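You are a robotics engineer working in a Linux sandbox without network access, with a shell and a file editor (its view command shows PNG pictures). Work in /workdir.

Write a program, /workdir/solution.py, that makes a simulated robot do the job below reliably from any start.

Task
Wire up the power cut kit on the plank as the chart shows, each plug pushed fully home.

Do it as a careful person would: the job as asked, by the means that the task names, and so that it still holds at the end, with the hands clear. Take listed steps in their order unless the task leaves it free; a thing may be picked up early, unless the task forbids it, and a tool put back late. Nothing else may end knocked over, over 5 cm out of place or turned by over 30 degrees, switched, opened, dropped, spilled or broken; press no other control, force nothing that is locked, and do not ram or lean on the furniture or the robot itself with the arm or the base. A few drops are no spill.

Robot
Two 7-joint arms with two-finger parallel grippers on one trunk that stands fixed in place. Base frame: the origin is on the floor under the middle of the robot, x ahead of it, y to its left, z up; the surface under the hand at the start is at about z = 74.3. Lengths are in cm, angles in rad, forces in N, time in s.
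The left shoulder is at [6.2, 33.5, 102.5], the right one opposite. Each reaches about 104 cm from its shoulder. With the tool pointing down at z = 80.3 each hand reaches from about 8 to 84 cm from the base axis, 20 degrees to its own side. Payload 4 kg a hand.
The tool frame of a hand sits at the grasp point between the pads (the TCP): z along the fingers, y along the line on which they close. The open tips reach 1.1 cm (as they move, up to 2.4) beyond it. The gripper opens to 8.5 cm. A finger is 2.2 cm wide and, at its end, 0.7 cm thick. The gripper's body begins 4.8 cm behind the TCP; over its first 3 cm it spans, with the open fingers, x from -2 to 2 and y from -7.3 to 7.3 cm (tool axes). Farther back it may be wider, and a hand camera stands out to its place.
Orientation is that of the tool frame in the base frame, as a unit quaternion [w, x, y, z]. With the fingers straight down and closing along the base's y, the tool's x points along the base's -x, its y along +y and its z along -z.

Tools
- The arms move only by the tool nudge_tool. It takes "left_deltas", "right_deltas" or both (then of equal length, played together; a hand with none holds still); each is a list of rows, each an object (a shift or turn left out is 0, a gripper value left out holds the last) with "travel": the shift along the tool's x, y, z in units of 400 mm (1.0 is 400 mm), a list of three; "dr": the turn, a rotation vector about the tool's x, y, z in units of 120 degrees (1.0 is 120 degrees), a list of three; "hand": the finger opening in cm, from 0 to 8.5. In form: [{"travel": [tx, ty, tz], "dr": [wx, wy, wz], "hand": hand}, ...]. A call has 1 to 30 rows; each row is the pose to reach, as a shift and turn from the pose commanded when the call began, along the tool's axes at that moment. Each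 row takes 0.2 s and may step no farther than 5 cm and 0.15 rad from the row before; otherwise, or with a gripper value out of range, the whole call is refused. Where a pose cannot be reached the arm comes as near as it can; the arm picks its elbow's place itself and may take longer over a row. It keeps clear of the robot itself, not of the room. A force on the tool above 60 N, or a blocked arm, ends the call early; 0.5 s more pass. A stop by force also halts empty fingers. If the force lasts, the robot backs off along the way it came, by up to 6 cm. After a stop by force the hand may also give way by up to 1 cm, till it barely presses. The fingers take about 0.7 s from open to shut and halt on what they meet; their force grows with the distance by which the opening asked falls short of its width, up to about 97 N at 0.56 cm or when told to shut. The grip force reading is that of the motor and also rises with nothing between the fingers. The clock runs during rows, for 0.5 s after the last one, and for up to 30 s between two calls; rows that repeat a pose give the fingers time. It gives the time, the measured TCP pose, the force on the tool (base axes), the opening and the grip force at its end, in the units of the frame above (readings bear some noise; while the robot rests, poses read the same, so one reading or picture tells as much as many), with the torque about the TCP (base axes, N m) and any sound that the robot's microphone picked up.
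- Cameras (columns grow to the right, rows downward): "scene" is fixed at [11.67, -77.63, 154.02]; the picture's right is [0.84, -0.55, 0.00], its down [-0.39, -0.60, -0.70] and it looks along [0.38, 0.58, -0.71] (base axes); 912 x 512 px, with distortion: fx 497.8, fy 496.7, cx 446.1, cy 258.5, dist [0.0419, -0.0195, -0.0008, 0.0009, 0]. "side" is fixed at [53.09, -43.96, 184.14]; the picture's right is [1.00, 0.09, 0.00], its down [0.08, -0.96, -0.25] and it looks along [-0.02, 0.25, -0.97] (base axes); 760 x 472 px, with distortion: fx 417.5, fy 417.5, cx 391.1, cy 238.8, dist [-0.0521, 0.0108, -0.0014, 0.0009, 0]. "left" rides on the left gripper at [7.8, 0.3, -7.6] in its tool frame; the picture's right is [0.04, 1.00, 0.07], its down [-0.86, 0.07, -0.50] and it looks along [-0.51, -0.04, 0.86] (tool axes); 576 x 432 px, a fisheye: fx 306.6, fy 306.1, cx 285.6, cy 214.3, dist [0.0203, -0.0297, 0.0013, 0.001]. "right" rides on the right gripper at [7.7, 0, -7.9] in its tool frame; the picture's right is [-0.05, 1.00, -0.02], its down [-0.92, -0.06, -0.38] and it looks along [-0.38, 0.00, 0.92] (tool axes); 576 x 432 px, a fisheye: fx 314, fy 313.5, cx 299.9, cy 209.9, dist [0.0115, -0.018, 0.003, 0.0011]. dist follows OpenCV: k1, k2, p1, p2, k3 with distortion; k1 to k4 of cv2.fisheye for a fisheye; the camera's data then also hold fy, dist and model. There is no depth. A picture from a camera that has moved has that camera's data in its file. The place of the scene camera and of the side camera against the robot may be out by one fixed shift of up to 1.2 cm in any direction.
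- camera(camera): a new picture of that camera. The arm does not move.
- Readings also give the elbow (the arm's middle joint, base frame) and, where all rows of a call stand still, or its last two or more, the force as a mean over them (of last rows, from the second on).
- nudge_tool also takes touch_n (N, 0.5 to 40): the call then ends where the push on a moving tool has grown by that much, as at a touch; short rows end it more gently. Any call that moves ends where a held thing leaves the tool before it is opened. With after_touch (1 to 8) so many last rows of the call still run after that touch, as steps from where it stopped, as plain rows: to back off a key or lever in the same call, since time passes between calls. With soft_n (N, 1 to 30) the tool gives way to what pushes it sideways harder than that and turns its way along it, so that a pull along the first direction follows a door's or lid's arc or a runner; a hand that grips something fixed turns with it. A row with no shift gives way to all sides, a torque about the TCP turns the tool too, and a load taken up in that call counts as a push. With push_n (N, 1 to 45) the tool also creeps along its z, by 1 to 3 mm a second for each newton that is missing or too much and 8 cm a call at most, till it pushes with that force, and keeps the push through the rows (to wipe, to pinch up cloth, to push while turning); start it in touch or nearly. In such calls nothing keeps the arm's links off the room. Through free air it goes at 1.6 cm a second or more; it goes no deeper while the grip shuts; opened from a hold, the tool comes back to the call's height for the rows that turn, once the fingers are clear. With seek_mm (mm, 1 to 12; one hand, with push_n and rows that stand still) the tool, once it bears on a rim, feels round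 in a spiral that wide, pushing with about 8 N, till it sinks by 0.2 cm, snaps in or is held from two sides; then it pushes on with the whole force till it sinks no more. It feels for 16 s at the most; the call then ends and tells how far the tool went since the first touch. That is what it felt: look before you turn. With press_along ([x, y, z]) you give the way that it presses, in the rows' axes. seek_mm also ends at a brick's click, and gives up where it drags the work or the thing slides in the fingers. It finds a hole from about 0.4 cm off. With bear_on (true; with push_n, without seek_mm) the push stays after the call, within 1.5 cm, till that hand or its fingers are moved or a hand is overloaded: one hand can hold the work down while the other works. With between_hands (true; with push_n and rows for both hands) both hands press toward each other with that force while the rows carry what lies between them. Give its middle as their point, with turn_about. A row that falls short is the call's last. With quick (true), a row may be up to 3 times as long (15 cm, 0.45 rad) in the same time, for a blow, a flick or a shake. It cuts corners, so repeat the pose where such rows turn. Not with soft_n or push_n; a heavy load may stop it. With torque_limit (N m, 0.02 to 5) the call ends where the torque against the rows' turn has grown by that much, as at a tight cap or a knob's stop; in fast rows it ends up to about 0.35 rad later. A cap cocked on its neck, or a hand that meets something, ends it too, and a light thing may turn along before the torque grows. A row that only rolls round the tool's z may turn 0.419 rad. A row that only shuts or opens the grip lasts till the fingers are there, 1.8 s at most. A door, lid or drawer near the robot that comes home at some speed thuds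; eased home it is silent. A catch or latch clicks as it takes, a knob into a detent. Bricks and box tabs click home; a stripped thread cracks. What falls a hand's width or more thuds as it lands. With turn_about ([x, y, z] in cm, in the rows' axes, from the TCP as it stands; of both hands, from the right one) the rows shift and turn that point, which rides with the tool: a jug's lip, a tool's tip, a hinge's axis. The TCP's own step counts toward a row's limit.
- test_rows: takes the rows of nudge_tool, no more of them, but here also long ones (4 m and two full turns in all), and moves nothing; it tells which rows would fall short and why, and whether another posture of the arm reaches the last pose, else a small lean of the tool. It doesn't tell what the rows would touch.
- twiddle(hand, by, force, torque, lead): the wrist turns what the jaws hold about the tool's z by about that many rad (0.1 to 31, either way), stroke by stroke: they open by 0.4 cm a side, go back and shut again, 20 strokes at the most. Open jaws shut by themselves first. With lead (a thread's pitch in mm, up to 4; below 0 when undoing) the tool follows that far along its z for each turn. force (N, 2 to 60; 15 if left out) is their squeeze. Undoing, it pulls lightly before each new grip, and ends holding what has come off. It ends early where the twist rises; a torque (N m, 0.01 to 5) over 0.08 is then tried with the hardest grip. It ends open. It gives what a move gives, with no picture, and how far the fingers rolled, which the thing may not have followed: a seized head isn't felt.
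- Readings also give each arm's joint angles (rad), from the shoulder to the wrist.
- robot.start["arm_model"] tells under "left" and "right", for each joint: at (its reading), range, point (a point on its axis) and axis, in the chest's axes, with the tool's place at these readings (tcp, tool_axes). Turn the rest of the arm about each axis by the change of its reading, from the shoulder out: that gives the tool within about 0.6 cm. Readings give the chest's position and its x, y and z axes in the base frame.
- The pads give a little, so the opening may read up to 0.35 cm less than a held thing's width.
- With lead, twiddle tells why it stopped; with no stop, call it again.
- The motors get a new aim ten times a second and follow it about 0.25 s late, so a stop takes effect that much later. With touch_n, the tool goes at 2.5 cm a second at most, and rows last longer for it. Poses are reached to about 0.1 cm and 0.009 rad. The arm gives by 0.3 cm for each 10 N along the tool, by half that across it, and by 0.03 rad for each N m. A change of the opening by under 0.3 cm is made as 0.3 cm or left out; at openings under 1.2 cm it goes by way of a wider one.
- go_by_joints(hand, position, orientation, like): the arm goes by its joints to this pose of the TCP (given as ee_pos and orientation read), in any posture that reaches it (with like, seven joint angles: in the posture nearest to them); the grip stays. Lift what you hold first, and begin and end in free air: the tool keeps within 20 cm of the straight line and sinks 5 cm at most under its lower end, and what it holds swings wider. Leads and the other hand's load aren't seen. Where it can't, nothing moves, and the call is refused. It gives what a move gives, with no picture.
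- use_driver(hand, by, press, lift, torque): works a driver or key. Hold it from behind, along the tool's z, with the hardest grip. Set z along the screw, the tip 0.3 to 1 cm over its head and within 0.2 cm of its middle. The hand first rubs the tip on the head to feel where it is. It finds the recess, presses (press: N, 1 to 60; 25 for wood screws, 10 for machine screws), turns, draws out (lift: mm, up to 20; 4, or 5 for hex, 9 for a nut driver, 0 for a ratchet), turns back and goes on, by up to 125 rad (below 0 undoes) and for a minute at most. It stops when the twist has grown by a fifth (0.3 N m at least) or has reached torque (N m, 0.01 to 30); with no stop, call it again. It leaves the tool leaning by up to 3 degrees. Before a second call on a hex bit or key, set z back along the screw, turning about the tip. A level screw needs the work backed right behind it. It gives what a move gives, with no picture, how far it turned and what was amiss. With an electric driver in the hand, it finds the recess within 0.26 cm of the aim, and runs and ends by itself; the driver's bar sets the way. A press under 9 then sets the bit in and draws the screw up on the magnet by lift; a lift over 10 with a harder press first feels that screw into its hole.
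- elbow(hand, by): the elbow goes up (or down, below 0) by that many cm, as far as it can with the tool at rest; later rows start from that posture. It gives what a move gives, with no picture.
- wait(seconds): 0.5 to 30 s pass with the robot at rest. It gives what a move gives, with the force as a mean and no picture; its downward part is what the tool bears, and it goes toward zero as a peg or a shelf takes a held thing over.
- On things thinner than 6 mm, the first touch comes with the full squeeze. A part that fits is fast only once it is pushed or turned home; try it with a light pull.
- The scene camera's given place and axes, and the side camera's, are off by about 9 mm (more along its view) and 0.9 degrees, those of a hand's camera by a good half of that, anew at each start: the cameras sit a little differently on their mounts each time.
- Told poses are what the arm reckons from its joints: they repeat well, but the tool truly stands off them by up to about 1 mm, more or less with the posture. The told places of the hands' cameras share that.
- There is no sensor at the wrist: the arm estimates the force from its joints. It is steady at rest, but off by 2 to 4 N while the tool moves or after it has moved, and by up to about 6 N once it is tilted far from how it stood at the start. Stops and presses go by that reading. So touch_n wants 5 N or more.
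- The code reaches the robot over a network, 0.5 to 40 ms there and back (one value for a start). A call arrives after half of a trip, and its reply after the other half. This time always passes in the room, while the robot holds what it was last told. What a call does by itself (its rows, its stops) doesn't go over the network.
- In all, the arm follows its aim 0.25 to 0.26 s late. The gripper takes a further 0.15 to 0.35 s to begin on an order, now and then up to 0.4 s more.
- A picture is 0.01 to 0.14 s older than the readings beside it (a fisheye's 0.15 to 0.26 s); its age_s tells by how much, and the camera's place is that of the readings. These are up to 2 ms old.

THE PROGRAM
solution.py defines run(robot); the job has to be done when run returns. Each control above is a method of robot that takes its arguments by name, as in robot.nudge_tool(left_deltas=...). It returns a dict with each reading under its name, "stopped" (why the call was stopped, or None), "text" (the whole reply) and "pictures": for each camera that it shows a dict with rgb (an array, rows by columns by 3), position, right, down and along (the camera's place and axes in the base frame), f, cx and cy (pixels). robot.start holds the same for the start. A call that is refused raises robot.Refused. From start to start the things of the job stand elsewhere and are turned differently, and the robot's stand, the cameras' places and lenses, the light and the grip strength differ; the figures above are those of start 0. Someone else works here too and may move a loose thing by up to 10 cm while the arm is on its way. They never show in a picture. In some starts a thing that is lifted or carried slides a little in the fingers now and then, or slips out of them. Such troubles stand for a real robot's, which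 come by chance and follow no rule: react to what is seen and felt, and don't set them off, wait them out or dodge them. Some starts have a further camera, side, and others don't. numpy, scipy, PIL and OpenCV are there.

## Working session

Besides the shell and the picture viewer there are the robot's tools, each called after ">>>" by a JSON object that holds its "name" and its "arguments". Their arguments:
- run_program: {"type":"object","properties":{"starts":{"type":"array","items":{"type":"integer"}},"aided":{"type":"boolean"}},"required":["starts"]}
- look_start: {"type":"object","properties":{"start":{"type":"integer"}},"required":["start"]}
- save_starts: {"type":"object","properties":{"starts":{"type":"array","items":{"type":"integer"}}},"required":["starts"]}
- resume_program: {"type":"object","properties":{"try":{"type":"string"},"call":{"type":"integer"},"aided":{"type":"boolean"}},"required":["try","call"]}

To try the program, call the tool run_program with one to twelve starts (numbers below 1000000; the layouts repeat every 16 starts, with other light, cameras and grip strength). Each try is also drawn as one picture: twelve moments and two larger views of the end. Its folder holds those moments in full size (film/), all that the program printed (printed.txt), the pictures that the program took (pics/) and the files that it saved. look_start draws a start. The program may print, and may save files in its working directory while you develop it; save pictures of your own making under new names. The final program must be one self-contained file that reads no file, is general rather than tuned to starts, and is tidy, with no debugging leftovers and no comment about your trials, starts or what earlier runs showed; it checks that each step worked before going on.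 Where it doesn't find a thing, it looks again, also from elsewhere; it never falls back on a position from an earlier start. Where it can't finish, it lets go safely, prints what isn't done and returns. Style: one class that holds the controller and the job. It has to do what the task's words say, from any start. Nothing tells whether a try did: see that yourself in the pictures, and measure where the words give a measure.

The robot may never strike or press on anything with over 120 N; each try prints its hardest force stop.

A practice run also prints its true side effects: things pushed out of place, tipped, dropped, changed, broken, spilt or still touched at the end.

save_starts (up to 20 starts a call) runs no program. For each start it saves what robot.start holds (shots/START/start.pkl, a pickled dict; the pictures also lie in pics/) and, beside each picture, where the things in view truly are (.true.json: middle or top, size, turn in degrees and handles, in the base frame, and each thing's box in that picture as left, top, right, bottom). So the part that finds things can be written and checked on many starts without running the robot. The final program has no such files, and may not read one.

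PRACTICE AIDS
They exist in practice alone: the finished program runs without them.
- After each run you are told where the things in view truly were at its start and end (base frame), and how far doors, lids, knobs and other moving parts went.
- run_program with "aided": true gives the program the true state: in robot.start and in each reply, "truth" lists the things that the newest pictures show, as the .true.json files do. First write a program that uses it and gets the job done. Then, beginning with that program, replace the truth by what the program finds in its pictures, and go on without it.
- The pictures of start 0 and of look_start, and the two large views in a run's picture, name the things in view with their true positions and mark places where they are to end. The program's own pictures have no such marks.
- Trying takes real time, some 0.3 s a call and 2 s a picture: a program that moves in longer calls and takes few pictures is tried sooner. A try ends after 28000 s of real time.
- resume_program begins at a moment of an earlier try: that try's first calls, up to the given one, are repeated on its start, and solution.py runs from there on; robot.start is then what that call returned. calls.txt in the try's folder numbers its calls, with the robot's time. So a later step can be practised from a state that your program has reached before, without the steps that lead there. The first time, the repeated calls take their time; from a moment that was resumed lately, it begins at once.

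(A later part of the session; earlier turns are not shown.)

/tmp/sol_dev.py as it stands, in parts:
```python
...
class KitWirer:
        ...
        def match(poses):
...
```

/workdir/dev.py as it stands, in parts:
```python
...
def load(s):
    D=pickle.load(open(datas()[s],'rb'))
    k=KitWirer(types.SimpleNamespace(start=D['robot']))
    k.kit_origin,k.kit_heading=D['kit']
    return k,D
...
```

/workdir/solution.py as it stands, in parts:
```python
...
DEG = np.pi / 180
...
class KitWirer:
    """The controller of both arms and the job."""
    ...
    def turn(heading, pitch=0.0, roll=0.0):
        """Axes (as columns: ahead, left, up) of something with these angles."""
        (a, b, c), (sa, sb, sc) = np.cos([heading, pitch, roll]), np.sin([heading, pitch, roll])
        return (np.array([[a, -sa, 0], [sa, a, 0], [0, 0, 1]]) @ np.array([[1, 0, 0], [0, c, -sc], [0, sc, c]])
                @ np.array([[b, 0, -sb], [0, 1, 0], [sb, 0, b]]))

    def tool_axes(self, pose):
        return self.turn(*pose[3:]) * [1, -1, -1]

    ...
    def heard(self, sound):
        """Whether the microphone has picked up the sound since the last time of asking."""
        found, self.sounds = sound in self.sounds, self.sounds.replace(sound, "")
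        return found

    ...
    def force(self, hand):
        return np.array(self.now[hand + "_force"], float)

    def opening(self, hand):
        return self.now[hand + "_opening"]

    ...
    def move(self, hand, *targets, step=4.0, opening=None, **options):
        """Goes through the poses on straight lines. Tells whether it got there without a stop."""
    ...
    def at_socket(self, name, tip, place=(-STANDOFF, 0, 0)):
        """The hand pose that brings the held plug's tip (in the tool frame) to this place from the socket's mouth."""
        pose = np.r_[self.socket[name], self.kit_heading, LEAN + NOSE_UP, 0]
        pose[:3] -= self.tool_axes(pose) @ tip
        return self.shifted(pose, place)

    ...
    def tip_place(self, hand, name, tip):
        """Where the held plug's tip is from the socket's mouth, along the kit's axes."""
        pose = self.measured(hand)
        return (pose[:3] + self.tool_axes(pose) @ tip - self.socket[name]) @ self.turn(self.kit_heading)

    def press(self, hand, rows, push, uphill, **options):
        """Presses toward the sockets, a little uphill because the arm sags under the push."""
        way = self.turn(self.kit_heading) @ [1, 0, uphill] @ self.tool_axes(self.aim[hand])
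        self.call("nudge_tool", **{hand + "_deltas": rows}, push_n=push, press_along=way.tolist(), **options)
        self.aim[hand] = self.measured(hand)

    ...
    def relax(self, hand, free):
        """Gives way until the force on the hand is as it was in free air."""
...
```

>>> {"name": "run_program", "arguments": {"starts": [1,2,4,21,23,25,10,12], "aided": true}}

```text
start 1: the program ran to its end; ended at 2703 s after 1566 calls; force stops 4, the hardest at 70 N; side effects: kit blue lead a on the floor; kit blue lead b on the floor; picture: runs/015_start1/film.png
truly, at the start (base frame, cm): red lead middle [51.3, 53.6, 73.8]; red plug middle [54.5, 44.6, 73.7], turned -142.0 degrees; red plug middle [54.4, 40.4, 73.8], turned -166.0 degrees; black lead middle [42.8, 42.4, 73.3]; black plug middle [41.3, 30.4, 73.6], turned -173.0 degrees; black plug middle [51.8, 36.6, 73.6], turned -144.0 degrees; yellow lead middle [42.6, 9.7, 73.3]; yellow plug middle [43.4, 19.3, 73.6], turned -24.0 degrees; yellow plug middle [49.0, 18.4, 73.6], turned -32.0 degrees; green lead middle [68.2, -15.2, 73.3]; green plug middle [64.4, -24.4, 73.7], turned -172.0 degrees; green plug middle [71.9, -28.4, 73.7], turned -173.0 degrees; blue lead middle [67.6, -4.2, 73.4]; blue plug middle [55.5, 1.8, 73.7], turned 71.0 degrees; blue plug middle [64.8, 8.7, 73.7], turned 35.0 degrees
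truly, at the end (base frame, cm): red lead middle [52.9, 44.8, 75.1]; red plug middle [64.4, 32.2, 77.8], turned -81.0 degrees; red plug middle [59.3, 60.1, 77.8], turned -79.0 degrees; black lead middle [55.4, 36.0, 75.6]; black plug middle [65.2, 27.7, 77.8], turned -81.0 degrees; black plug middle [61.7, 46.9, 77.7], turned -79.0 degrees; yellow lead middle [57.6, 16.2, 74.6]; yellow plug middle [65.9, 23.3, 77.8], turned -82.0 degrees; yellow plug middle [54.8, 19.3, 73.9], turned -106.0 degrees; green lead middle [60.3, 4.5, 75.5]; green plug middle [71.4, -6.2, 77.8], turned -81.0 degrees; green plug middle [66.8, 18.8, 77.8], turned -79.0 degrees; blue lead middle [28.5, -19.0, -0.5]; blue plug middle [16.2, -21.2, -0.3], turned 78.0 degrees; blue plug middle [23.8, -12.4, -0.1], turned -47.0 degrees
Not done: the blue lead is not home in the socket LAMP 2.
Not done: the yellow lead is not home in the socket phone dock.
Not done: the blue lead is not home in the socket blue lamp.
[STOP  it found no way there; nothing moved][STOP  it found no way there; nothing moved] bluel:(kit) bluel:<over edge>[thud, thud]aside0.00, PHONE:01 phone:01<half>[pop]GONE, phone:(edge) phone:(edge) phone:(edge) phone:(edge) phone:(edge) phone:(edge) phone:(edge) phone:(edge) phone:(edge) phone:(edge) phone:(edge) LAMP1:01<half>[pop]GONE, green:01 LAMP1:<drop>aside0.00, LAMP1:01 phone:(edge) phone:[STOP  it found no way there; nothing moved](edge) PANEL:(crowd)take0.5/0.3, solar:0122<half>[pop][STOP  it found no way there; nothing moved][STOP  it found no way there; nothing moved]GONE, solar:011 PANEL:011[STOP  it found no way there; nothing moved] RADIO:01 radio:(kit) again radio:0000FAIL,aside1.68, radio:011 phone:(edge) phone:(edge) phone:(edge) 2621

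start 2: the program ran to its end; ended at 2574 s after 1638 calls; force stops 3, the hardest at 87 N; side effects: kit red lead a on the floor; kit red lead b on the floor; kit black lead a on the floor; kit black lead b on the floor; picture: runs/015_start2/film.png
truly, at the start (base frame, cm): red lead middle [59.1, 5.4, 73.6]; red plug middle [53.0, -5.7, 73.9], turned 152.0 degrees; red plug middle [60.8, -6.8, 73.9], turned -169.0 degrees; black lead middle [54.9, 13.5, 73.5]; black plug middle [47.7, 6.8, 73.8], turned 145.0 degrees; black plug middle [50.3, 4.3, 73.8], turned 147.0 degrees; yellow lead middle [58.5, -27.0, 73.5]; yellow plug middle [54.3, -17.8, 73.8], turned 12.0 degrees; yellow plug middle [58.6, -16.9, 73.8], turned 12.0 degrees; green lead middle [40.4, -28.8, 73.6]; green plug middle [35.0, -42.2, 73.9], turned 157.0 degrees; green plug middle [47.5, -36.9, 73.9], turned 172.0 degrees; blue lead middle [53.4, -40.8, 73.5]; blue plug middle [50.7, -29.0, 73.9], turned 5.0 degrees; blue plug middle [53.5, -27.4, 73.9], turned 1.0 degrees
truly, at the end (base frame, cm): red lead middle [49.8, 16.9, 1.5]; red plug middle [32.2, 22.0, -0.1], turned -94.0 degrees; red plug middle [61.3, 21.6, -0.1], turned 140.0 degrees; black plug middle [48.4, 29.6, -0.2], turned -33.0 degrees; yellow lead middle [57.9, -25.0, 76.6]; yellow plug middle [68.4, -17.7, 78.0], turned -103.0 degrees; yellow plug middle [63.7, -36.6, 78.0], turned -105.0 degrees; green lead middle [56.5, -33.3, 77.0]; green plug middle [61.0, -46.7, 78.0], turned -111.0 degrees; green plug middle [67.2, -22.1, 78.0], turned -103.0 degrees; blue lead middle [53.0, -39.3, 75.7]; blue plug middle [66.2, -26.5, 78.0], turned -103.0 degrees; blue plug middle [58.7, -56.5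, 78.0], turned -106.0 degrees
Not done: the red lead is not home in the socket solar panel.
Not done: the black lead is not home in the socket radio.
Not done: the red lead is not home in the socket PANEL.
Not done: the black lead is not home in the socket RADIO.
 solar:<over edge>aside0.00,[thud, thud, thud, thud] again RADIO:(-)take1.0/0.0, again RADIO:(-) bluel:01 LAMP2:01<half>[pop][STOP  it found no way there; nothing moved][STOP  it found no way there; nothing moved]GONE,[STOP  it found no way there; nothing moved][STOP  it found no way there; nothing moved][STOP  it found no way there; nothing moved][STOP  it found no way there; nothing moved][STOP  it found no way there; nothing moved] LAMP2:(crowd) LAMP2:01<half>[pop]GONE, LAMP2:(kit) LAMP2:(tried) LAMP2:01 green:<drop>aside0.00, green:01 LAMP1:01<half>[pop]GONE, again LAMP1:nofit,(-)take0.2/0.0, LAMP1:nofit,(-)take0.7/0.2, LAMP1:01 phone:(crowd) PHONE:01 phone:01 again radio:(-)carryX( the force on ),[STOP in row 6 (right hand): the force on the tool passed its limit ][STOP in row 4 (right hand): the force on the tool passed its limit ][STOP in row 3 (right hand): the force on the tool passed its limit ][pop] again radio:noplan,GONE, again green:(kit) green:(tilt) green:01 again radio:(-)carryX( the force on ), again again again again again again again 2389

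start 4: the program ran to its end; ended at 2205 s after 1476 calls; force stops 2, the hardest at 81 N; side effects: kit green lead a on the floor; kit green lead b on the floor; kit blue lead a on the floor; kit blue lead b on the floor; picture: runs/015_start4/film.png
truly, at the start (base frame, cm): red lead middle [55.7, 25.4, 73.7]; red plug middle [54.9, 13.0, 74.0], turned -173.0 degrees; red plug middle [59.3, 13.5, 74.0], turned -173.0 degrees; black lead middle [50.0, 25.0, 73.7]; black plug middle [44.3, 16.6, 73.8], turned 153.0 degrees; black plug middle [48.1, 15.0, 73.8], turned 163.0 degrees; yellow lead middle [58.3, -15.2, 73.7]; yellow plug middle [60.5, -8.5, 73.9], turned 25.0 degrees; yellow plug middle [57.6, -4.2, 73.8], turned -10.0 degrees; green lead middle [56.9, -38.4, 74.1]; green plug middle [49.3, -42.3, 74.3], turned 131.0 degrees; green plug middle [52.5, -50.5, 74.0], turned 175.0 degrees; blue lead middle [59.8, -31.4, 73.7]; blue plug middle [51.7, -22.4, 74.0], turned 71.0 degrees; blue plug middle [64.1, -17.7, 74.0], turned -17.0 degrees
truly, at the end (base frame, cm): red lead middle [59.7, 21.0, 75.5]; red plug middle [69.1, 6.7, 78.0], turned -89.0 degrees; red plug middle [68.4, 35.1, 78.0], turned -87.0 degrees; black lead middle [62.7, 11.5, 76.8]; black plug middle [69.2, 2.2, 78.0], turned -90.0 degrees; black plug middle [68.7, 21.7, 78.0], turned -88.0 degrees; yellow lead middle [61.6, -12.3, 75.7]; yellow plug middle [69.4, -2.3, 78.1], turned -88.0 degrees; yellow plug middle [69.9, -21.8, 78.0], turned -88.0 degrees; green lead middle [43.8, -20.1, 0.6]; green plug middle [45.7, -29.6, 0.0], turned 14.0 degrees; green plug middle [56.2, -17.3, 0.0], turned 85.0 degrees; blue lead middle [29.2, -22.6, 0.5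]; blue plug middle [26.0, -10.8, 0.2], turned 179.0 degrees
Not done: the green lead is not home in the socket LAMP 1.
Not done: the blue lead is not home in the socket LAMP 2.
Not done: the green lead is not home in the socket green lamp.
Not done: the blue lead is not home in the socket blue lamp.
 bluel:<over edge>[thud, thud, thud, thud]aside0.00, PHONE:0122 phone:011<half>[pop]GONE, phone:00122<half>[pop]GONE, phone:(tried)take0.3/0.6, phone:011 solar:<drop>aside0.00, solar:011 PANEL:011<half>[pop]GONE, PANEL:(kit) PANEL:011 RADIO:011 radio:(reach) radio:011 again again again again again again again again again again again again again again again again again again 1927

start 21: the program ran to its end; ended at 2234 s after 1441 calls; force stops 1, the hardest at 68 N; side effects: kit blue lead a on the floor; kit blue lead b on the floor; picture: runs/015_start21/film.png
truly, at the start (base frame, cm): red lead middle [57.5, 29.2, 74.7]; red plug middle [65.0, 17.4, 74.8], turned -161.0 degrees; red plug middle [65.9, 24.5, 74.8], turned -155.0 degrees; black lead middle [52.0, 33.6, 74.5]; black plug middle [46.1, 27.9, 74.7], turned 133.0 degrees; black plug middle [47.2, 23.5, 74.7], turned 143.0 degrees; yellow lead middle [53.7, 4.2, 74.5]; yellow plug middle [46.7, 11.1, 74.7], turned 17.0 degrees; yellow plug middle [56.1, 16.0, 74.7], turned -4.0 degrees; green lead middle [52.8, -33.3, 74.6]; green plug middle [48.4, -45.9, 74.8], turned 179.0 degrees; green plug middle [62.4, -42.0, 74.8], turned -153.0 degrees; blue lead middle [54.7, -25.6, 74.6]; blue plug middle [52.4, -13.1, 74.8], turned -4.0 degrees; blue plug middle [58.9, -12.8, 74.8], turned -17.0 degrees
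truly, at the end (base frame, cm): red lead middle [59.0, 26.4, 76.2]; red plug middle [68.3, 11.9, 78.8], turned -89.0 degrees; red plug middle [67.1, 40.5, 78.8], turned 0.0 degrees; black lead middle [62.0, 16.8, 77.1]; black plug middle [68.4, 7.5, 78.8], turned -89.0 degrees; black plug middle [67.7, 27.0, 78.8], turned -88.0 degrees; yellow lead middle [60.7, -6.9, 76.7]; yellow plug middle [68.6, 3.1, 78.8], turned -88.0 degrees; yellow plug middle [69.3, -16.4, 78.9], turned -90.0 degrees; green lead middle [66.0, -13.2, 77.4]; green plug middle [69.6, -26.9, 78.9], turned -88.0 degrees; green plug middle [68.8, -1.3, 78.9], turned -89.0 degrees; blue lead middle [28.4, -13.7, 0.7]; blue plug middle [30.2, -24.0, 0.8], turned 65.0 degrees; blue plug middle [31.7, -22.0, 1.1], turned -69.0 degrees
Not done: the blue lead is not home in the socket LAMP 2.
Not done: the blue lead is not home in the socket blue lamp.
[STOP  it found no way there; nothing moved][STOP  it found no way there; nothing moved][STOP  it found no way there; nothing moved] bluel:<over edge>[thud]aside0.00, green:01 LAMP1:[thud, thud]01<half>[pop]GONE, LAMP1:(kit)take0.0/0.0,[thud] LAMP1:01<half>[pop]GONE, LAMP1:(kit) LAMP1:01 phone:<drop>aside0.00, phone:(crowd) solar:[STOP  it found no way there; nothing moved](kit) PANEL:01[STOP  it found no way there; nothing moved] solar:01<half> RADIO:01 radio:01 phone:01 PHONE:01 again again again again again again again again again again again again again again again again 2007

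start 23: the program ran to its end; ended at 2145 s after 1447 calls; force stops 4, the hardest at 82 N; side effects: kit green lead a on the floor; kit green lead b on the floor; picture: runs/015_start23/film.png
truly, at the start (base frame, cm): red lead middle [58.0, 41.7, 75.2]; red plug middle [53.4, 36.9, 75.6], turned 173.0 degrees; red plug middle [56.3, 27.5, 75.6], turned -153.0 degrees; black lead middle [35.5, 41.7, 75.0]; black plug middle [40.1, 31.9, 75.4], turned -122.0 degrees; black plug middle [44.8, 37.9, 75.4], turned -138.0 degrees; yellow lead middle [46.1, 4.5, 75.4]; yellow plug middle [41.0, 13.0, 75.4], turned 22.0 degrees; yellow plug middle [45.4, 14.8, 75.4], turned 12.0 degrees; green lead middle [54.4, -17.3, 75.2]; green plug middle [49.0, -29.1, 75.6], turned 139.0 degrees; green plug middle [55.6, -26.0, 75.6], turned 130.0 degrees; blue lead middle [50.7, 4.3, 75.2]; blue plug middle [49.3, 17.5, 75.6], turned 5.0 degrees; blue plug middle [54.1, 16.5, 75.6], turned -11.0 degrees
truly, at the end (base frame, cm): red lead middle [55.8, 40.5, 77.4]; red plug middle [66.2, 27.2, 79.6], turned -84.0 degrees; red plug middle [63.1, 55.7, 79.6], turned -83.0 degrees; black lead middle [57.2, 31.8, 77.9]; black plug middle [66.7, 22.8, 79.5], turned -84.0 degrees; black plug middle [64.5, 42.3, 79.6], turned -83.0 degrees; yellow lead middle [60.0, 7.8, 77.5]; yellow plug middle [67.1, 18.4, 79.6], turned -83.0 degrees; yellow plug middle [69.3, -0.9, 79.6], turned -84.0 degrees; green lead middle [35.6, -25.6, 1.4]; green plug middle [33.0, -14.1, 1.9], turned -2.0 degrees; green plug middle [29.3, -17.8, 1.6], turned -2.0 degrees; blue lead middle [60.4, -6.8, 77.1]; blue plug middle [68.1, 9.7, 79.6], turned -84.0 degrees; blue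 plug middle [71.4, -21.3, 79.6], turned -85.0 degrees
Not done: the green lead is not home in the socket LAMP 1.
Not done: the green lead is not home in the socket green lamp.
 green:<over edge>[thud][thud, thud]aside0.00, bluel:011 LAMP2:011<half>[pop]GONE, LAMP2:(kit) LAMP2:011<half>[pop]GONE, LAMP2:(kit) LAMP2:(tried) LAMP2:011 phone:<drop>aside0.00, phone:01 PHONE:011<half> solar:011 PANEL:011 RADIO:(reach) radio:011 RADIO:01 again again again again again again again again again again again again again again again again 1911

start 25: the program ran to its end; ended at 2334 s after 1489 calls; force stops 1, the hardest at 63 N; side effects: kit red lead a on the floor; kit red lead b on the floor; picture: runs/015_start25/film.png
truly, at the start (base frame, cm): red lead middle [58.3, 12.3, 73.7]; red plug middle [50.7, 2.2, 74.0], turned 161.0 degrees; red plug middle [56.3, 0.4, 74.0], turned 147.0 degrees; black lead middle [46.2, 24.1, 73.8]; black plug middle [49.6, 17.5, 74.0], turned -166.0 degrees; black plug middle [46.9, 13.1, 73.9], turned -155.0 degrees; yellow lead middle [56.8, -15.1, 73.7]; yellow plug middle [53.0, -5.8, 73.9], turned 10.0 degrees; yellow plug middle [57.3, -5.1, 73.9], turned 10.0 degrees; green lead middle [56.8, -33.3, 73.9]; green plug middle [51.0, -44.6, 74.0], turned 152.0 degrees; green plug middle [57.9, -42.0, 74.0], turned 117.0 degrees; blue lead middle [54.1, -32.7, 73.7]; blue plug middle [57.5, -20.2, 74.1], turned -25.0 degrees; blue plug middle [61.5, -22.1, 74.0], turned -25.0 degrees
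truly, at the end (base frame, cm): red lead middle [49.2, 11.7, -0.2]; red plug middle [35.5, 22.9, 0.0], turned 32.0 degrees; red plug middle [49.5, -4.8, 0.2], turned 144.0 degrees; black lead middle [64.4, 10.5, 76.5]; black plug middle [71.7, 19.1, 78.0], turned -97.0 degrees; black plug middle [69.2, -0.3, 78.0], turned -98.0 degrees; yellow lead middle [59.8, -14.4, 75.9]; yellow plug middle [68.7, -4.6, 78.0], turned -97.0 degrees; yellow plug middle [66.1, -23.9, 78.0], turned -99.0 degrees; green lead middle [57.6, -21.2, 75.8]; green plug middle [64.7, -34.4, 78.0], turned -98.0 degrees; green plug middle [68.1, -8.9, 78.0], turned -97.0 degrees; blue lead middle [57.8, -27.4, 75.3]; blue plug middle [67.5, -13.2, 78.0], turned -97.0 degrees; blue plug middle [63.4, -44.3, 77.9], turned -97.0 degrees
Not done: the red lead is not home in the socket solar panel.
Not done: the red lead is not home in the socket PANEL.
 solar:<over edge>[thud][thud, thud]aside0.00, RADIO:001 radio:01<half>[pop]GONE, radio:01<half>[pop]GONE, radio:(tried) radio:01 bluel:<drop>aside0.00, phone:01 PHONE:01<half>[pop]GONE, PHONE:(kit) PHONE:01 LAMP1:011 green:(crowd) green:011 again bluel:(kit) bluel:(tilt) bluel:(tilt) bluel:(tilt) bluel:(tilt) bluel:(tilt) LAMP2:(crowd) LAMP2:01 bluel:01 again again again again again again again again again 2198

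start 10: the program ran to its end; ended at 2358 s after 1522 calls; force stops 0; side effects: kit red lead a on the floor; kit red lead b on the floor; picture: runs/015_start10/film.png
truly, at the start (base frame, cm): red lead middle [57.4, 42.9, 74.5]; red plug middle [51.9, 35.1, 74.9], turned -136.0 degrees; red plug middle [59.7, 29.0, 74.8], turned -177.0 degrees; black lead middle [51.6, 24.1, 74.7]; black plug middle [53.9, 14.8, 74.7], turned -148.0 degrees; black plug middle [57.9, 16.0, 74.7], turned -171.0 degrees; yellow lead middle [46.7, 14.6, 74.5]; yellow plug middle [43.2, 23.5, 74.7], turned 3.0 degrees; yellow plug middle [48.9, 25.2, 74.7], turned 1.0 degrees; green lead middle [45.1, -19.4, 74.5]; green plug middle [55.1, -24.9, 74.8], turned -109.0 degrees; green plug middle [55.7, -22.9, 74.8], turned -100.0 degrees; blue lead middle [52.1, -12.0, 74.5]; blue plug middle [50.9, 1.7, 74.8], turned 24.0 degrees; blue plug middle [55.8, -2.8, 74.8], turned -9.0 degrees
truly, at the end (base frame, cm): red lead middle [14.9, 18.2, 4.2]; red plug middle [25.4, 20.9, 0.8], turned 64.0 degrees; red plug middle [23.1, 24.0, 1.2], turned 131.0 degrees; black lead middle [54.8, 31.4, 75.8]; black plug middle [63.6, 20.8, 74.7], turned -129.0 degrees; black plug middle [62.7, 40.7, 78.8], turned -81.0 degrees; yellow lead middle [58.4, 6.5, 76.6]; yellow plug middle [65.4, 17.0, 78.8], turned -84.0 degrees; yellow plug middle [67.6, -2.3, 78.8], turned -84.0 degrees; green lead middle [58.4, -0.9, 76.5]; green plug middle [68.6, -12.8, 78.7], turned -84.0 degrees; green plug middle [65.9, 12.8, 78.7], turned -83.0 degrees; blue lead middle [59.1, -8.7, 76.2]; blue plug middle [66.4, 8.6, 78.7], turned -83.0 degrees; blue plug middle [69.7, -22.7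, 78.8], turned -84.0 degrees
Not done: the red lead is not home in the socket solar panel.
Not done: the red lead is not home in the socket PANEL.
 solar:(kit) PANEL:<over edge>[thud, thud]aside0.00,[STOP  it found no way there; nothing moved] radio:01AGAIN0.55,0123 RADIO:01<half>[pop]AGAIN0.67, PHONE:(crowd) bluel:01<half>[pop]GONE, bluel:(kit) bluel:01 LAMP2:<drop>aside0.00, LAMP2:(kit) LAMP2:01 phone:01<half>[pop]GONE, again phone:(kit)take0.0/0.0, phone:(kit)take-0.0/0.0, phone:(kit)take0.0/0.1, phone:01 PHONE:01 LAMP1:nofit,(-) LAMP1:01 green:01 again again again again again again again again again again again again 4341

start 12: the program ran to its end; ended at 2254 s after 1499 calls; force stops 0; side effects: kit blue lead a on the floor; kit blue lead b on the floor; picture: runs/015_start12/film.png
truly, at the start (base frame, cm): red lead middle [56.5, 18.7, 74.3]; red plug middle [59.3, 5.3, 74.6], turned -150.0 degrees; red plug middle [64.6, 11.2, 74.6], turned -137.0 degrees; black lead middle [50.3, 24.0, 74.4]; black plug middle [51.2, 12.0, 74.5], turned -165.0 degrees; black plug middle [58.6, 19.4, 74.5], turned -164.0 degrees; yellow lead middle [57.1, -16.5, 74.4]; yellow plug middle [54.6, -6.7, 74.5], turned 1.0 degrees; yellow plug middle [59.0, -6.6, 74.5], turned 1.0 degrees; green lead middle [49.9, -24.0, 74.3]; green plug middle [40.5, -30.7, 74.6], turned 137.0 degrees; green plug middle [43.7, -33.8, 74.6], turned 137.0 degrees; blue lead middle [61.5, -27.9, 74.4]; blue plug middle [57.9, -15.5, 74.6], turned 9.0 degrees; blue plug middle [63.8, -15.6, 74.6], turned 41.0 degrees
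truly, at the end (base frame, cm): red lead middle [61.8, 20.5, 76.1]; red plug middle [69.1, 4.7, 78.6], turned -97.0 degrees; red plug middle [72.5, 33.3, 78.6], turned -95.0 degrees; black lead middle [61.5, 10.9, 76.6]; black plug middle [68.6, 0.4, 78.6], turned -97.0 degrees; black plug middle [70.8, 19.9, 78.5], turned -97.0 degrees; yellow lead middle [59.0, -12.2, 76.3]; yellow plug middle [68.1, -3.9, 78.6], turned -96.0 degrees; yellow plug middle [65.9, -23.2, 78.6], turned -98.0 degrees; green lead middle [60.3, -19.5, 77.3]; green plug middle [64.5, -33.6, 78.6], turned -98.0 degrees; green plug middle [67.6, -8.1, 78.6], turned -97.0 degrees; blue lead middle [34.6, 1.0, 0.8]; blue plug middle [26.1, -17.5, 0.7], turned -59.0 degrees; blue plug middle [50.8, 14.1, 0.6], turned 97.0 degrees
Not done: the blue lead is not home in the socket LAMP 2.
Not done: the blue lead is not home in the socket blue lamp.
 bluel:(kit) LAMP2:<over edge>[thud, thud, thud]aside0.00, phone:01 PHONE:011<half>[pop]GONE, PHONE:(kit) PHONE:011<half>[pop]GONE, PHONE:(kit) PHONE:(tried) PHONE:011 green:<drop>aside0.00, green:01 LAMP1:011<half>[pop]GONE, LAMP1:(kit)take0.2/0.1, LAMP1:011 solar:011 PANEL:011 RADIO:01 radio:(kit) radio:011 again again again again again again again again again again again again again 2072
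```

```bash
cd /workdir && for d in runs/015_*; do echo $d; grep -B2 'passed its limit' $d/log.txt | sed -E 's/ +/ /g; s/stopped in row [0-9]+ \([a-z]+ hand\): //; s/nudge //; s/the force on the tool//' | cut -c1-130; done
```

```text
runs/015_start1
 l [-2.66 -0.01 6.96 -0.09 32.53 -0.15] [-6.1 -3.4 0.8] 1.68 443.3 
 l [-2.67 0.01 6.93 0.09 32.9 0. ] [-3.7 -1.1 0.4] 1.68 444.0 
 l [-2.31 0.12 7.22 -3.21 31.22 -0.95] [-4.6 -2.1 2.2] 1.68 447.2 27  passed its limit at 61 N (the reading 
--
 l [-3.11 37.49 6.66 0.2 32.43 0.01] [-5.2 -2.1 -0.8] 1.2 1865.4 
 l [-3.14 37.49 6.65 0.08 32.65 0.02] [-3. -2.1 0.3] 1.2 1866.1 
 l [-2.86 37.61 6.4 0.23 32.1 -2.36] [-0.7 -1. 1.9] 1.27 1867.9 27  passed its limit at 64 N (the readings 
ROCK 27 [ 0.73 0.04 -0.32]
 l [-2.91 37.49 6.4 0.73 32.45 0.21] [ 0.4 -3.4 3.6] 1.24 1868.8 
 l [-2.62 37.5 6.55 1.58 31.73 -1.39] [-0.9 -4.8 5.7] 1.24 1870.5 36  passed its limit at 70 N (the readings snap
--
 l [-2.6 37.45 6.58 1.95 31.15 -1.31] [-2.1 -1.5 -1. ] 1.24 1872.0 
 l [-2.65 37.49 6.5 0.13 32.88 -0.25] [-1.3 -1. 0.7] 1.24 1872.8 
 l [-2.3 37.5 6.57 1.03 30.89 -1.15] [-0.7 -3.2 -0.1] 1.24 1874.5 36  passed its limit at 65 N (the readings 
runs/015_start10
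runs/015_start12
runs/015_start2
 r [-16.91 -19.43 8.08 65.04 0.38 -1.07] [ 1. -0.6 -2.2] 1.63 1827.5 
 r [-16.72 -19.4 10.66 65.04 0.48 -1.12] [ 4.6 -1.4 -3.8] 1.67 1828.3 
 r [-15.45 -17.1 15.8 36.02 5.45 2.22] [ 10.4 -5.3 -13.8] 8.47 1830.8  passed its limit at 75 N (the reading 
 r [-13.35 -18.03 18.34 34.02 14.41 4.98] [ 9.9 4.2 -17.1] 8.36 1833.1  passed its limit at 87 N (the reading 
 r [-14.26 -16.74 19.51 24.21 13.91 5.97] [-2.9 -0.1 2.8] 8.47 1834.1  passed its limit at 71 N (the reading pop
runs/015_start21
 r [ -2.61 -19.54 6.78 -0.47 32.05 -0.11] [-4.8 1.8 -1.7] 1.64 1464.1 
 r [ -2.63 -19.55 6.78 -0.1 32.41 -0.1 ] [ 0.7 1.9 -4.8] 1.64 1464.8 
 r [ -2.66 -19.8 6.81 3.75 32.57 2.47] [-1.5 2.1 -4.5] 1.64 1466.3 27  passed its limit at 68 N (the reading 
runs/015_start23
 l [-2.93 8.8 6.54 0.14 32.69 -0.06] [-1.4 0.1 -0.4] 1.16 1232.0 
 l [-2.95 8.81 6.51 0.18 33.06 0.03] [ 1.3 -0.7 1.5] 1.16 1232.7 
 l [-2.51 8.76 6.63 -0.58 31.9 0.79] [-1.5 2.3 4.4] 1.19 1235.8 27  passed its limit at 66 N (the reading snap
--
 l [-2.51 8.77 6.63 -0.61 31.89 0.68] [1.9 4.3 2.6] 1.19 1237.3 
 l [-2.6 8.77 6.55 0.09 33.09 0.53] [3.6 4.3 1.2] 1.19 1238.0 
 l [-2.52 8.79 6.61 -0.72 32.33 -0.15] [-1.6 3.8 4.9] 1.19 1241.1 27  passed its limit at 82 N (the reading 
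--
 l [-3.62 23.95 6.76 -0.08 32.59 0.01] [-3.8 2.7 1.5] 1.63 1364.6 
 l [-3.59 24.02 6.7 -0.22 32.91 -0.08] [ 1. -0.6 1.5] 1.63 1365.3 
 l [-2.61 23.86 6.89 -0.32 30.09 2.35] [-2.3 1.7 2.7] 1.63 1368.6 27  passed its limit at 66 N (the reading snap
ROCK 27 [ 1.01 -0.03 0.09]
 l [-2.73 23.95 6.73 -0.45 33.18 0.33] [-2.2 2.6 2.7] 1.63 1369.7 
 l [-2.53 23.99 6.94 -0.9 30.38 -0.72] [-1.2 0.7 2.5] 1.63 1372.8 27  passed its limit at 69 N (the reading 
runs/015_start25
ROCK 18 [ 1.03 -0.08 0.05]
 r [ -2.54 -19.6 6.74 0.02 32.23 -0.12] [-5.1 0. -2.5] 1.6 894.0 
 r [ -2.47 -19.55 6.68 1.45 31.68 -1.4 ] [-1.8 0.1 -2.3] 1.63 895.6 27  passed its limit at 63 N (the reading 
runs/015_start4
ROCK 18 [ 0.67 -0.02 0.24]
 r [ -2.96 -19.54 6.88 -0.13 33.97 0.37] [-0.9 0.4 -1.5] 1.68 577.9 
 r [ -2.83 -19.4 6.91 -0.85 33.35 -1.21] [-5.4 -2.7 2.9] 1.68 579.7 27  passed its limit at 63 N (the reading 
--
 r [ -2.84 -19.4 6.9 -0.63 33.45 -1.27] [-0.6 -2.1 3.7] 1.68 580.5 
 r [ -2.83 -19.53 6.92 0.38 33.14 0.1 ] [1.2 0. 3.4] 1.68 581.3 
 r [ -2.74 -19.5 6.85 0.71 34.05 -1.57] [-1.8 0.2 5.1] 1.72 582.9 36  passed its limit at 81 N (the reading snap
```

```bash
cd /workdir && cat runs/015_*/log.txt | grep SEAT | python3 -c "
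import sys,re,numpy as np,collections
P=collections.defaultdict(list);A=collections.defaultdict(list)
for l in sys.stdin:
    m=re.match(r'SEAT (.*) ev (\S+) (\S+) (.*)',l); n,e,g,t=m.groups(); t=None if t=='None' else np.array(t.strip('[]').split(),float)
    pres=t is not None and abs(t[2])<.6 and abs(t[1])<.6
    if pres: P[n].append((float(e),float(g) if g!='None' else 9,-t[0]-1.27))
    else:
        A[n].append(float(e))
        if float(e)>.08: print(l.strip())
for n in P:
    p=np.array(P[n]); print(n,len(p),'ev',p[:,0].min(),'gap',p[:,1].min(),np.median(p[:,1]).round(2),p[:,1].max(),'true',p[:,2].max().round(2),'absent',max(A[n]))
"
```

```text
SEAT RADIO ev 0.79 -0.11 [-2.55 -0.3  -4.22]
SEAT RADIO ev 0.79 0.67 [-2.55 -0.3  -4.22]
SEAT RADIO ev 0.72 -0.17 [-2.55 -0.3  -4.22]
SEAT RADIO ev 0.74 0.04 [-2.55 -0.3  -4.21]
SEAT phone dock ev 0.13 None [-2.16  0.04 -3.4 ]
SEAT RADIO ev 0.68 0.07 [-2.55 -0.3  -4.21]
SEAT LAMP 1 ev 0.14 None [-3.02  0.43 -4.01]
PHONES 16 ev 1.0 gap -0.06 0.18 0.32 true 0.27 absent 0.0
green lamp 12 ev 0.98 gap 0.07 0.21 0.35 true 0.16 absent 0.0
LAMP 1 8 ev 0.99 gap -0.13 0.15 0.32 true 0.23 absent 0.14
solar panel 6 ev 1.0 gap -0.08 0.06 0.26 true 0.11 absent 0.0
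PANEL 5 ev 1.0 gap 0.03 0.11 0.21 true 0.12 absent 0.01
RADIO 9 ev 0.64 gap -0.24 0.1 0.28 true 0.14 absent 0.79
radio 12 ev 0.68 gap -0.11 0.08 0.55 true 0.07 absent 0.0
blue lamp 11 ev 1.0 gap 0.0 0.12 0.25 true 0.1 absent 0.0
LAMP 2 7 ev 0.95 gap -0.04 0.13 0.32 true 0.11 absent 0.0
phone dock 13 ev 1.0 gap 0.05 0.11 0.24 true 0.17 absent 0.13
```

```bash
cd /workdir && grep -h 'passed its limit' runs/01[0-5]_*/log.txt | grep -oE '[0-9]+ stopped in row [0-9]+' | sort | uniq -c; grep -n -E ' (1232\.[0-9]|1235\.[0-9]) ' runs/015_start23/calls.txt | head; sed -n 1,4p runs/015_start23/calls.txt; cat src/exp_head.py; grep -E '(1866\.|1865\.)' runs/015_start1/calls.txt; grep -E '(57[3-9]\.)' runs/015_start4/calls.txt | head
```

```text
      2 27 stopped in row 13
      3 27 stopped in row 14
      1 27 stopped in row 5
      1 27 stopped in row 6
      2 27 stopped in row 7
      2 36 stopped in row 6
      1 36 stopped in row 7
778:778 1232.0 s nudge_tool
779:779 1232.7 s nudge_tool
780:780 1235.8 s nudge_tool
1 7.5 s go_by_joints
2 13.9 s go_by_joints
3 18.3 s nudge_tool
4 19.5 s wait

import pickle, time
SLACK=.1
np.set_printoptions(precision=2,suppress=True,linewidth=200)
def run(robot):
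    t0=time.time()
    k=KitWirer(robot); D={'truth':robot.start['truth'],'stages':[],'held':[]}
    cl=k.call; LOG=open('log.txt','w'); S=[]
    def log(*a): print(*a,file=LOG,flush=True)
    def call(c,**kw):
        r=cl(c,**kw); h=kw.get('hand') or ('left' if 'left_deltas' in kw else 'right')
        if c!='wait': log('  ',c[:5],h,k.measured(h),k.force(h),np.array(k.now[h+'_joint angles']),k.opening(h),k.now['clock'],(k.now['stopped'] or '')[:70],k.now.get('heard') or '')
        return r
    k.call=call
    lk=k.look
    def look(c):
        v=lk(c)
        if c in HANDS: v['joints']=k.now[c+'_joint angles']
        return v
    k.look=look
    D['start']=[k.view_of(c,p) for c,p in robot.start['pictures'].items()]
    k.find_kit(D['start']); D['kit']=(k.kit_origin,k.kit_heading); D['robot']={a:b for a,b in robot.start.items()}
    for h in HANDS: k.straighten(h,k.rest_pose(h))
    D['cal']=k.socket_views('left')+k.socket_views('right')
    log(k.fit_sockets(D['cal']),k.dbg[1:],k.table)
    k.table=np.median([t['foot_top_z'][0] for t in D['truth'] if t['name'].endswith('plug')]); k.kit_origin[2]=k.table; log(k.table)
    ahead=k.turn(k.kit_heading)[:,0]
1055 1865.4 s nudge_tool
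1056 1866.1 s nudge_tool
339 574.2 s nudge_tool
340 574.9 s nudge_tool
341 577.2 s nudge_tool
342 577.9 s nudge_tool
343 579.7 s nudge_tool
1004 1573.6 s nudge_tool
1005 1574.8 s wait
1006 1574.8 s camera
1007 1577.3 s nudge_tool
1008 1578.5 s wait
```

```bash
cd /workdir && cat > mkexp.py <<'E'
import pickle,glob,numpy as np
S={}
for d,name,hand in (('015_start23','PANEL','left'),('015_start1','solar panel','left'),('015_start4','phone dock','right')):
    D=pickle.load(open('runs/%s/data.pkl'%d,'rb')); st=D['state']; tip=[e[3] for e in D['ev'] if e[0]=='held' and e[2]==name][0]
    S[d]=dict(name=name,hand=hand,tip=tip.tolist(),sock=st['socket'][name].tolist(),o=st['kit_origin'].tolist(),h=float(st['kit_heading']))
src=''.join(open(f).read() for f in sorted(glob.glob('src/[0-9]*.py')))
open('solution.py','w').write(src+'\nS=%r\n'%S+open('src/exp_rock.py').read())
E
cat > src/exp_rock.py <<'E'
np.set_printoptions(precision=2,suppress=True,linewidth=200)
def run(robot):
    k=KitWirer(robot); s=min(S.values(),key=lambda s:np.linalg.norm(k.aim[s['hand']][:3]-s['sock']))
    h,n,tip=s['hand'],s['name'],np.array(s['tip']); k.kit_origin=np.array(s['o']); k.kit_heading=s['h']; k.socket={n:np.array(s['sock'])}; k.table=s['o'][2]
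    for pitch,yaw,push in [(5,0,27),(5,0,27),(6.7,0,36),(7,0,44),(0,0,27),(0,0,44),(3,0,36),(0,2.5,27),(0,2.5,27),(5,2.5,27),(5,1,27)]:
        sq=k.at_socket(n,tip,k.tip_place(h,n,tip))
        if np.abs(sq-k.aim[h])[3:].max()>DEG: k.move(h,sq)
        T=k.tool_axes(k.aim[h]).T@k.turn(k.kit_heading)
        k.press(h,[{"dr":(T@[0,-pitch*np.sin(p),yaw*np.sin(p/2)]/120).tolist()} for p in np.arange(1,17)*np.pi/4],push,.35,turn_about=tip.tolist())
        st=k.now['stopped'] or ''
        print(pitch,yaw,push,k.tip_place(h,n,tip),k.force(h),k.opening(h),st[11:18],st[70:80],k.heard('snap'))
        k.relax(h,np.zeros(3))
E
python3 mkexp.py
```

```text
(no output)
```

>>> {"name": "resume_program", "arguments": {"try": "015_start4", "call": 342}}

```text
start 4: the program crashed; ended at 578 s after 0 calls; force stops 0; side effects: kit green lead a on the floor; kit green lead b on the floor; kit blue lead a on the floor; kit blue lead b on the floor; kit yellow lead b is still touched; picture: runs/016_start4/film.png
truly, at the start (base frame, cm): red lead middle [55.7, 25.4, 73.7]; red plug middle [54.9, 13.0, 74.0], turned -173.0 degrees; red plug middle [59.3, 13.5, 74.0], turned -173.0 degrees; black lead middle [50.0, 25.0, 73.7]; black plug middle [44.3, 16.6, 73.8], turned 153.0 degrees; black plug middle [48.1, 15.0, 73.8], turned 163.0 degrees; yellow lead middle [58.3, -15.2, 73.7]; yellow plug middle [60.5, -8.5, 73.9], turned 25.0 degrees; yellow plug middle [57.6, -4.2, 73.8], turned -10.0 degrees; green lead middle [56.9, -38.4, 74.1]; green plug middle [49.3, -42.3, 74.3], turned 131.0 degrees; green plug middle [52.5, -50.5, 74.0], turned 175.0 degrees; blue lead middle [59.8, -31.4, 73.7]; blue plug middle [51.7, -22.4, 74.0], turned 71.0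 degrees; blue plug middle [64.1, -17.7, 74.0], turned -17.0 degrees
truly, at the end (base frame, cm): red lead middle [55.7, 25.4, 73.7]; red plug middle [54.9, 13.0, 74.0], turned -173.0 degrees; red plug middle [59.3, 13.5, 74.0], turned -173.0 degrees; black lead middle [50.0, 25.0, 73.7]; black plug middle [44.3, 16.6, 73.8], turned 153.0 degrees; black plug middle [48.1, 15.0, 73.8], turned 163.0 degrees; yellow lead middle [61.4, -12.2, 75.6]; yellow plug middle [69.4, -2.3, 78.1], turned -88.0 degrees; yellow plug middle [69.7, -21.8, 78.0], turned -88.0 degrees; green lead middle [43.8, -20.1, 0.6]; green plug middle [45.7, -29.6, 0.0], turned 14.0 degrees; green plug middle [56.2, -17.3, 0.0], turned 85.0 degrees; blue lead middle [29.2, -22.6, 0.5]; blue plug middle [12.9, -26.2, 0.0], turned 97.0 degrees; blue plug middle [26.0, -10.8, 0.2], turned 179.0 degrees; wiring chart middle [96.2, -6.1, 94.3], turned -88.0 degrees
Traceback (most recent call last):
  File "solution.py", line 1184, in run
    k=KitWirer(robot); s=min(S.values(),key=lambda s:np.linalg.norm(k.aim[s['hand']][:3]-s['sock']))
  File "solution.py", line 92, in __init__
    picture = robot.start["pictures"][hand]
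              ~~~~~~~~~~~~~~~~~~~~~~~^^^^^^
KeyError: 'left'
```

>>> {"name": "resume_program", "arguments": {"try": "015_start23", "call": 779}}

```text
start 23: the program crashed; ended at 1233 s after 0 calls; force stops 0; side effects: kit green lead a on the floor; kit green lead b on the floor; kit red lead a is still touched; picture: runs/017_start23/film.png
truly, at the start (base frame, cm): red lead middle [58.0, 41.7, 75.2]; red plug middle [53.4, 36.9, 75.6], turned 173.0 degrees; red plug middle [56.3, 27.5, 75.6], turned -153.0 degrees; black lead middle [35.5, 41.7, 75.0]; black plug middle [40.1, 31.9, 75.4], turned -122.0 degrees; black plug middle [44.8, 37.9, 75.4], turned -138.0 degrees; yellow lead middle [46.1, 4.5, 75.4]; yellow plug middle [41.0, 13.0, 75.4], turned 22.0 degrees; yellow plug middle [45.4, 14.8, 75.4], turned 12.0 degrees; green lead middle [54.4, -17.3, 75.2]; green plug middle [49.0, -29.1, 75.6], turned 139.0 degrees; green plug middle [55.6, -26.0, 75.6], turned 130.0 degrees; blue lead middle [50.7, 4.3, 75.2]; blue plug middle [49.3, 17.5, 75.6], turned 5.0 degrees; blue plug middle [54.1, 16.5, 75.6], turned -11.0 degrees
truly, at the end (base frame, cm): red lead middle [55.6, 40.0, 77.1]; red plug middle [65.9, 27.2, 79.5], turned -84.0 degrees; red plug middle [63.1, 55.7, 79.6], turned -83.0 degrees; black lead middle [35.5, 41.7, 75.0]; black plug middle [40.1, 31.9, 75.4], turned -122.0 degrees; black plug middle [44.8, 37.9, 75.4], turned -138.0 degrees; yellow lead middle [60.0, 7.8, 77.5]; yellow plug middle [67.1, 18.4, 79.6], turned -83.0 degrees; yellow plug middle [69.3, -0.9, 79.6], turned -84.0 degrees; green lead middle [35.6, -25.6, 1.4]; green plug middle [33.0, -14.1, 1.9], turned -2.0 degrees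; green plug middle [29.3, -17.8, 1.6], turned -2.0 degrees; blue lead middle [60.4, -6.8, 77.1]; blue plug middle [68.1, 9.7, 79.6], turned -84.0 degrees; blue plug middle [71.4, -21.3, 79.6], turned -85.0 degrees; wiring chart middle [94.5, 10.1, 94.3], turned -76.0 degrees
Traceback (most recent call last):
  File "solution.py", line 1184, in run
    k=KitWirer(robot); s=min(S.values(),key=lambda s:np.linalg.norm(k.aim[s['hand']][:3]-s['sock']))
  File "solution.py", line 92, in __init__
    picture = robot.start["pictures"][hand]
              ~~~~~~~~~~~~~~~~~~~~~~~^^^^^^
KeyError: 'left'
```

```bash
cd /workdir && sed -i "s/^    k=KitWirer(robot); s=min/    robot.start['pictures']={h:{'position':np.zeros(3)} for h in HANDS}\n    robot.start.setdefault('arm_model',{h:{'point':[[0,0,0]]*7,'at':[0]*7,'axis':[[0,0,1]]*7} for h in HANDS})\n    k=KitWirer(robot)\n    for h in HANDS: k.aim[h]=k.measured(h,0)\n    s=min/" src/exp_rock.py && python3 mkexp.py && tail -16 solution.py | head -8
```

```text
np.set_printoptions(precision=2,suppress=True,linewidth=200)
def run(robot):
    robot.start['pictures']={h:{'position':np.zeros(3)} for h in HANDS}
    robot.start.setdefault('arm_model',{h:{'point':[[0,0,0]]*7,'at':[0]*7,'axis':[[0,0,1]]*7} for h in HANDS})
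    k=KitWirer(robot)
    for h in HANDS: k.aim[h]=k.measured(h,0)
    s=min(S.values(),key=lambda s:np.linalg.norm(k.aim[s['hand']][:3]-s['sock']))
    h,n,tip=s['hand'],s['name'],np.array(s['tip']); k.kit_origin=np.array(s['o']); k.kit_heading=s['h']; k.socket={n:np.array(s['sock'])}; k.table=s['o'][2]
```

>>> {"name": "resume_program", "arguments": {"try": "015_start4", "call": 342}}

```text
start 4: the program ran to its end; ended at 618 s after 29 calls; force stops 2, the hardest at 71 N; side effects: kit green lead a on the floor; kit green lead b on the floor; kit blue lead a on the floor; kit blue lead b on the floor; kit yellow lead b is still touched; picture: runs/018_start4/film.png
truly, at the start (base frame, cm): red lead middle [55.7, 25.4, 73.7]; red plug middle [54.9, 13.0, 74.0], turned -173.0 degrees; red plug middle [59.3, 13.5, 74.0], turned -173.0 degrees; black lead middle [50.0, 25.0, 73.7]; black plug middle [44.3, 16.6, 73.8], turned 153.0 degrees; black plug middle [48.1, 15.0, 73.8], turned 163.0 degrees; yellow lead middle [58.3, -15.2, 73.7]; yellow plug middle [60.5, -8.5, 73.9], turned 25.0 degrees; yellow plug middle [57.6, -4.2, 73.8], turned -10.0 degrees; green lead middle [56.9, -38.4, 74.1]; green plug middle [49.3, -42.3, 74.3], turned 131.0 degrees; green plug middle [52.5, -50.5, 74.0], turned 175.0 degrees; blue lead middle [59.8, -31.4, 73.7]; blue plug middle [51.7, -22.4, 74.0], turned 71.0 degrees; blue plug middle [64.1, -17.7, 74.0], turned -17.0 degrees
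truly, at the end (base frame, cm): red lead middle [55.7, 25.4, 73.7]; red plug middle [54.9, 13.0, 74.0], turned -173.0 degrees; red plug middle [59.3, 13.5, 74.0], turned -173.0 degrees; black lead middle [50.0, 25.0, 73.7]; black plug middle [44.3, 16.6, 73.8], turned 153.0 degrees; black plug middle [48.1, 15.0, 73.8], turned 163.0 degrees; yellow lead middle [61.6, -12.5, 75.7]; yellow plug middle [69.4, -2.3, 78.1], turned -88.0 degrees; yellow plug middle [69.9, -21.9, 78.1], turned -85.0 degrees; blue lead middle [29.2, -22.6, 0.5]; blue plug middle [12.9, -26.2, 0.0], turned 97.0 degrees; wiring chart middle [96.2, -6.1, 94.3], turned -88.0 degrees
5 0 27 [ 0.83 -0.02  0.19] [-26.8  -1.8   1.4] 1.68   False
5 0 27 [ 0.92 -0.02  0.24] [-29.7  -2.    2.4] 1.64   True
6.7 0 36 [ 0.91 -0.02  0.24] [-0.9  1.5 -2.5] 1.64   False
7 0 44 [ 0.91 -0.02  0.24] [-1.   2.3 -1.6] 1.64   False
0 0 27 [ 1.   -0.02  0.21] [-29.7  -0.3   1.3] 1.64   False
0 0 44 [ 1.02 -0.04  0.22] [-48.2  -1.4   3. ] 1.68   False
3 0 36 [ 1.01 -0.06  0.21] [-36.9  -0.8   0.8] 1.64   False
0 2.5 27 [ 1.03 -0.09  0.21] [-29.5  -4.6   4.3] 1.68   False
0 2.5 27 [ 1.04 -0.06  0.23] [-29.3  -3.8   3.6] 1.68   False
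5 2.5 27 [1.   0.02 0.23] [-7.   0.3  1.1] 1.68 row 6 ( at 71 N (t False
5 1 27 [ 0.99 -0.02  0.25] [-3.8  1.8  1.6] 1.68 row 6 ( at 60 N (t False
```

>>> {"name": "resume_program", "arguments": {"try": "015_start23", "call": 779}}

```text
start 23: the program ran to its end; ended at 1282 s after 36 calls; force stops 2, the hardest at 71 N; side effects: kit green lead a on the floor; kit green lead b on the floor; kit red lead a is still touched; picture: runs/019_start23/film.png
truly, at the start (base frame, cm): red lead middle [58.0, 41.7, 75.2]; red plug middle [53.4, 36.9, 75.6], turned 173.0 degrees; red plug middle [56.3, 27.5, 75.6], turned -153.0 degrees; black lead middle [35.5, 41.7, 75.0]; black plug middle [40.1, 31.9, 75.4], turned -122.0 degrees; black plug middle [44.8, 37.9, 75.4], turned -138.0 degrees; yellow lead middle [46.1, 4.5, 75.4]; yellow plug middle [41.0, 13.0, 75.4], turned 22.0 degrees; yellow plug middle [45.4, 14.8, 75.4], turned 12.0 degrees; green lead middle [54.4, -17.3, 75.2]; green plug middle [49.0, -29.1, 75.6], turned 139.0 degrees; green plug middle [55.6, -26.0, 75.6], turned 130.0 degrees; blue lead middle [50.7, 4.3, 75.2]; blue plug middle [49.3, 17.5, 75.6], turned 5.0 degrees; blue plug middle [54.1, 16.5, 75.6], turned -11.0 degrees
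truly, at the end (base frame, cm): red lead middle [55.8, 39.8, 77.1]; red plug middle [66.2, 27.2, 79.6], turned -82.0 degrees; red plug middle [63.1, 55.7, 79.6], turned -83.0 degrees; black lead middle [35.5, 41.7, 75.0]; black plug middle [40.1, 31.9, 75.4], turned -122.0 degrees; black plug middle [44.8, 37.9, 75.4], turned -138.0 degrees; yellow lead middle [60.0, 7.8, 77.5]; yellow plug middle [67.1, 18.4, 79.6], turned -83.0 degrees; yellow plug middle [69.3, -0.9, 79.6], turned -84.0 degrees; green lead middle [35.6, -25.6, 1.4]; green plug middle [33.0, -14.1, 1.9], turned -2.0 degrees; green plug middle [29.3, -17.8, 1.6], turned -2.0 degrees; blue lead middle [60.4, -6.8, 77.1]; blue plug middle [68.1, 9.7, 79.6], turned -84.0 degrees; blue plug middle [71.4, -21.3, 79.6], turned -85.0 degrees; wiring chart middle [94.5, 10.1, 94.3], turned -76.0 degrees
5 0 27 [1.13 0.03 0.01] [-27.   -1.8   3.8] 1.16   True
5 0 27 [1.12 0.03 0.04] [-26.   -2.7   2.4] 1.19   False
6.7 0 36 [1.15 0.04 0.11] [-29.7  -1.3   4.5] 1.19   False
7 0 44 [ 1.18 -0.01  0.16] [-33.8  -1.7  -0.4] 1.16   False
0 0 27 [1.17 0.05 0.14] [-31.9  -2.    3.2] 1.16   False
0 0 44 [1.14 0.03 0.1 ] [-47.7  -3.4   4.2] 1.16   False
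3 0 36 [1.16 0.01 0.09] [-42.3  -2.    3.2] 1.16   False
0 2.5 27 [1.17 0.01 0.11] [-29.6  -3.5   4.8] 1.16   False
0 2.5 27 [1.18 0.02 0.14] [-27.7  -4.9   5.1] 1.16   False
5 2.5 27 [ 1.19 -0.02  0.11] [-3.1  2.5  0.6] 1.19 row 14  at 68 N (t False
5 1 27 [ 1.19 -0.02  0.16] [-1.7  2.6  4.8] 1.19 row 6 ( t 71 N (th False
```

```bash
cd /workdir && tail -30 runs/018_start4/calls.txt | tr '\n' ';' | sed 's/ s nudge_tool//g'; sed -i 's/for pitch,yaw,push in .*/for pitch,yaw,push in [(5,0,27),(5,0,27),(6.7,0,36),(7,0,44),(5,0,36),(5,0,44),(4,0,36),(4,0,44),(2,0,36)]:/; s/st\[11:18\],st\[70:80\]/st,len(k.now["text"]),k.now["text"][:260] if abs(k.force(h)[0])<10 else ""/' src/exp_rock.py; python3 mkexp.py
```

```text
342 577.9;343 579.2;344 580.2;345 580.9;346 581.8;347 583.1;348 583.9;349 584.6;350 585.7;351 586.4;352 587.2;353 590.9;354 591.7;355 592.4;356 596.1;357 597.0;358 597.7;359 601.4;360 602.1;361 602.9;362 606.6;363 607.3;364 608.0;365 611.7;366 612.5;367 614.1;368 614.8;369 615.8;370 617.4;371 618.1;
```

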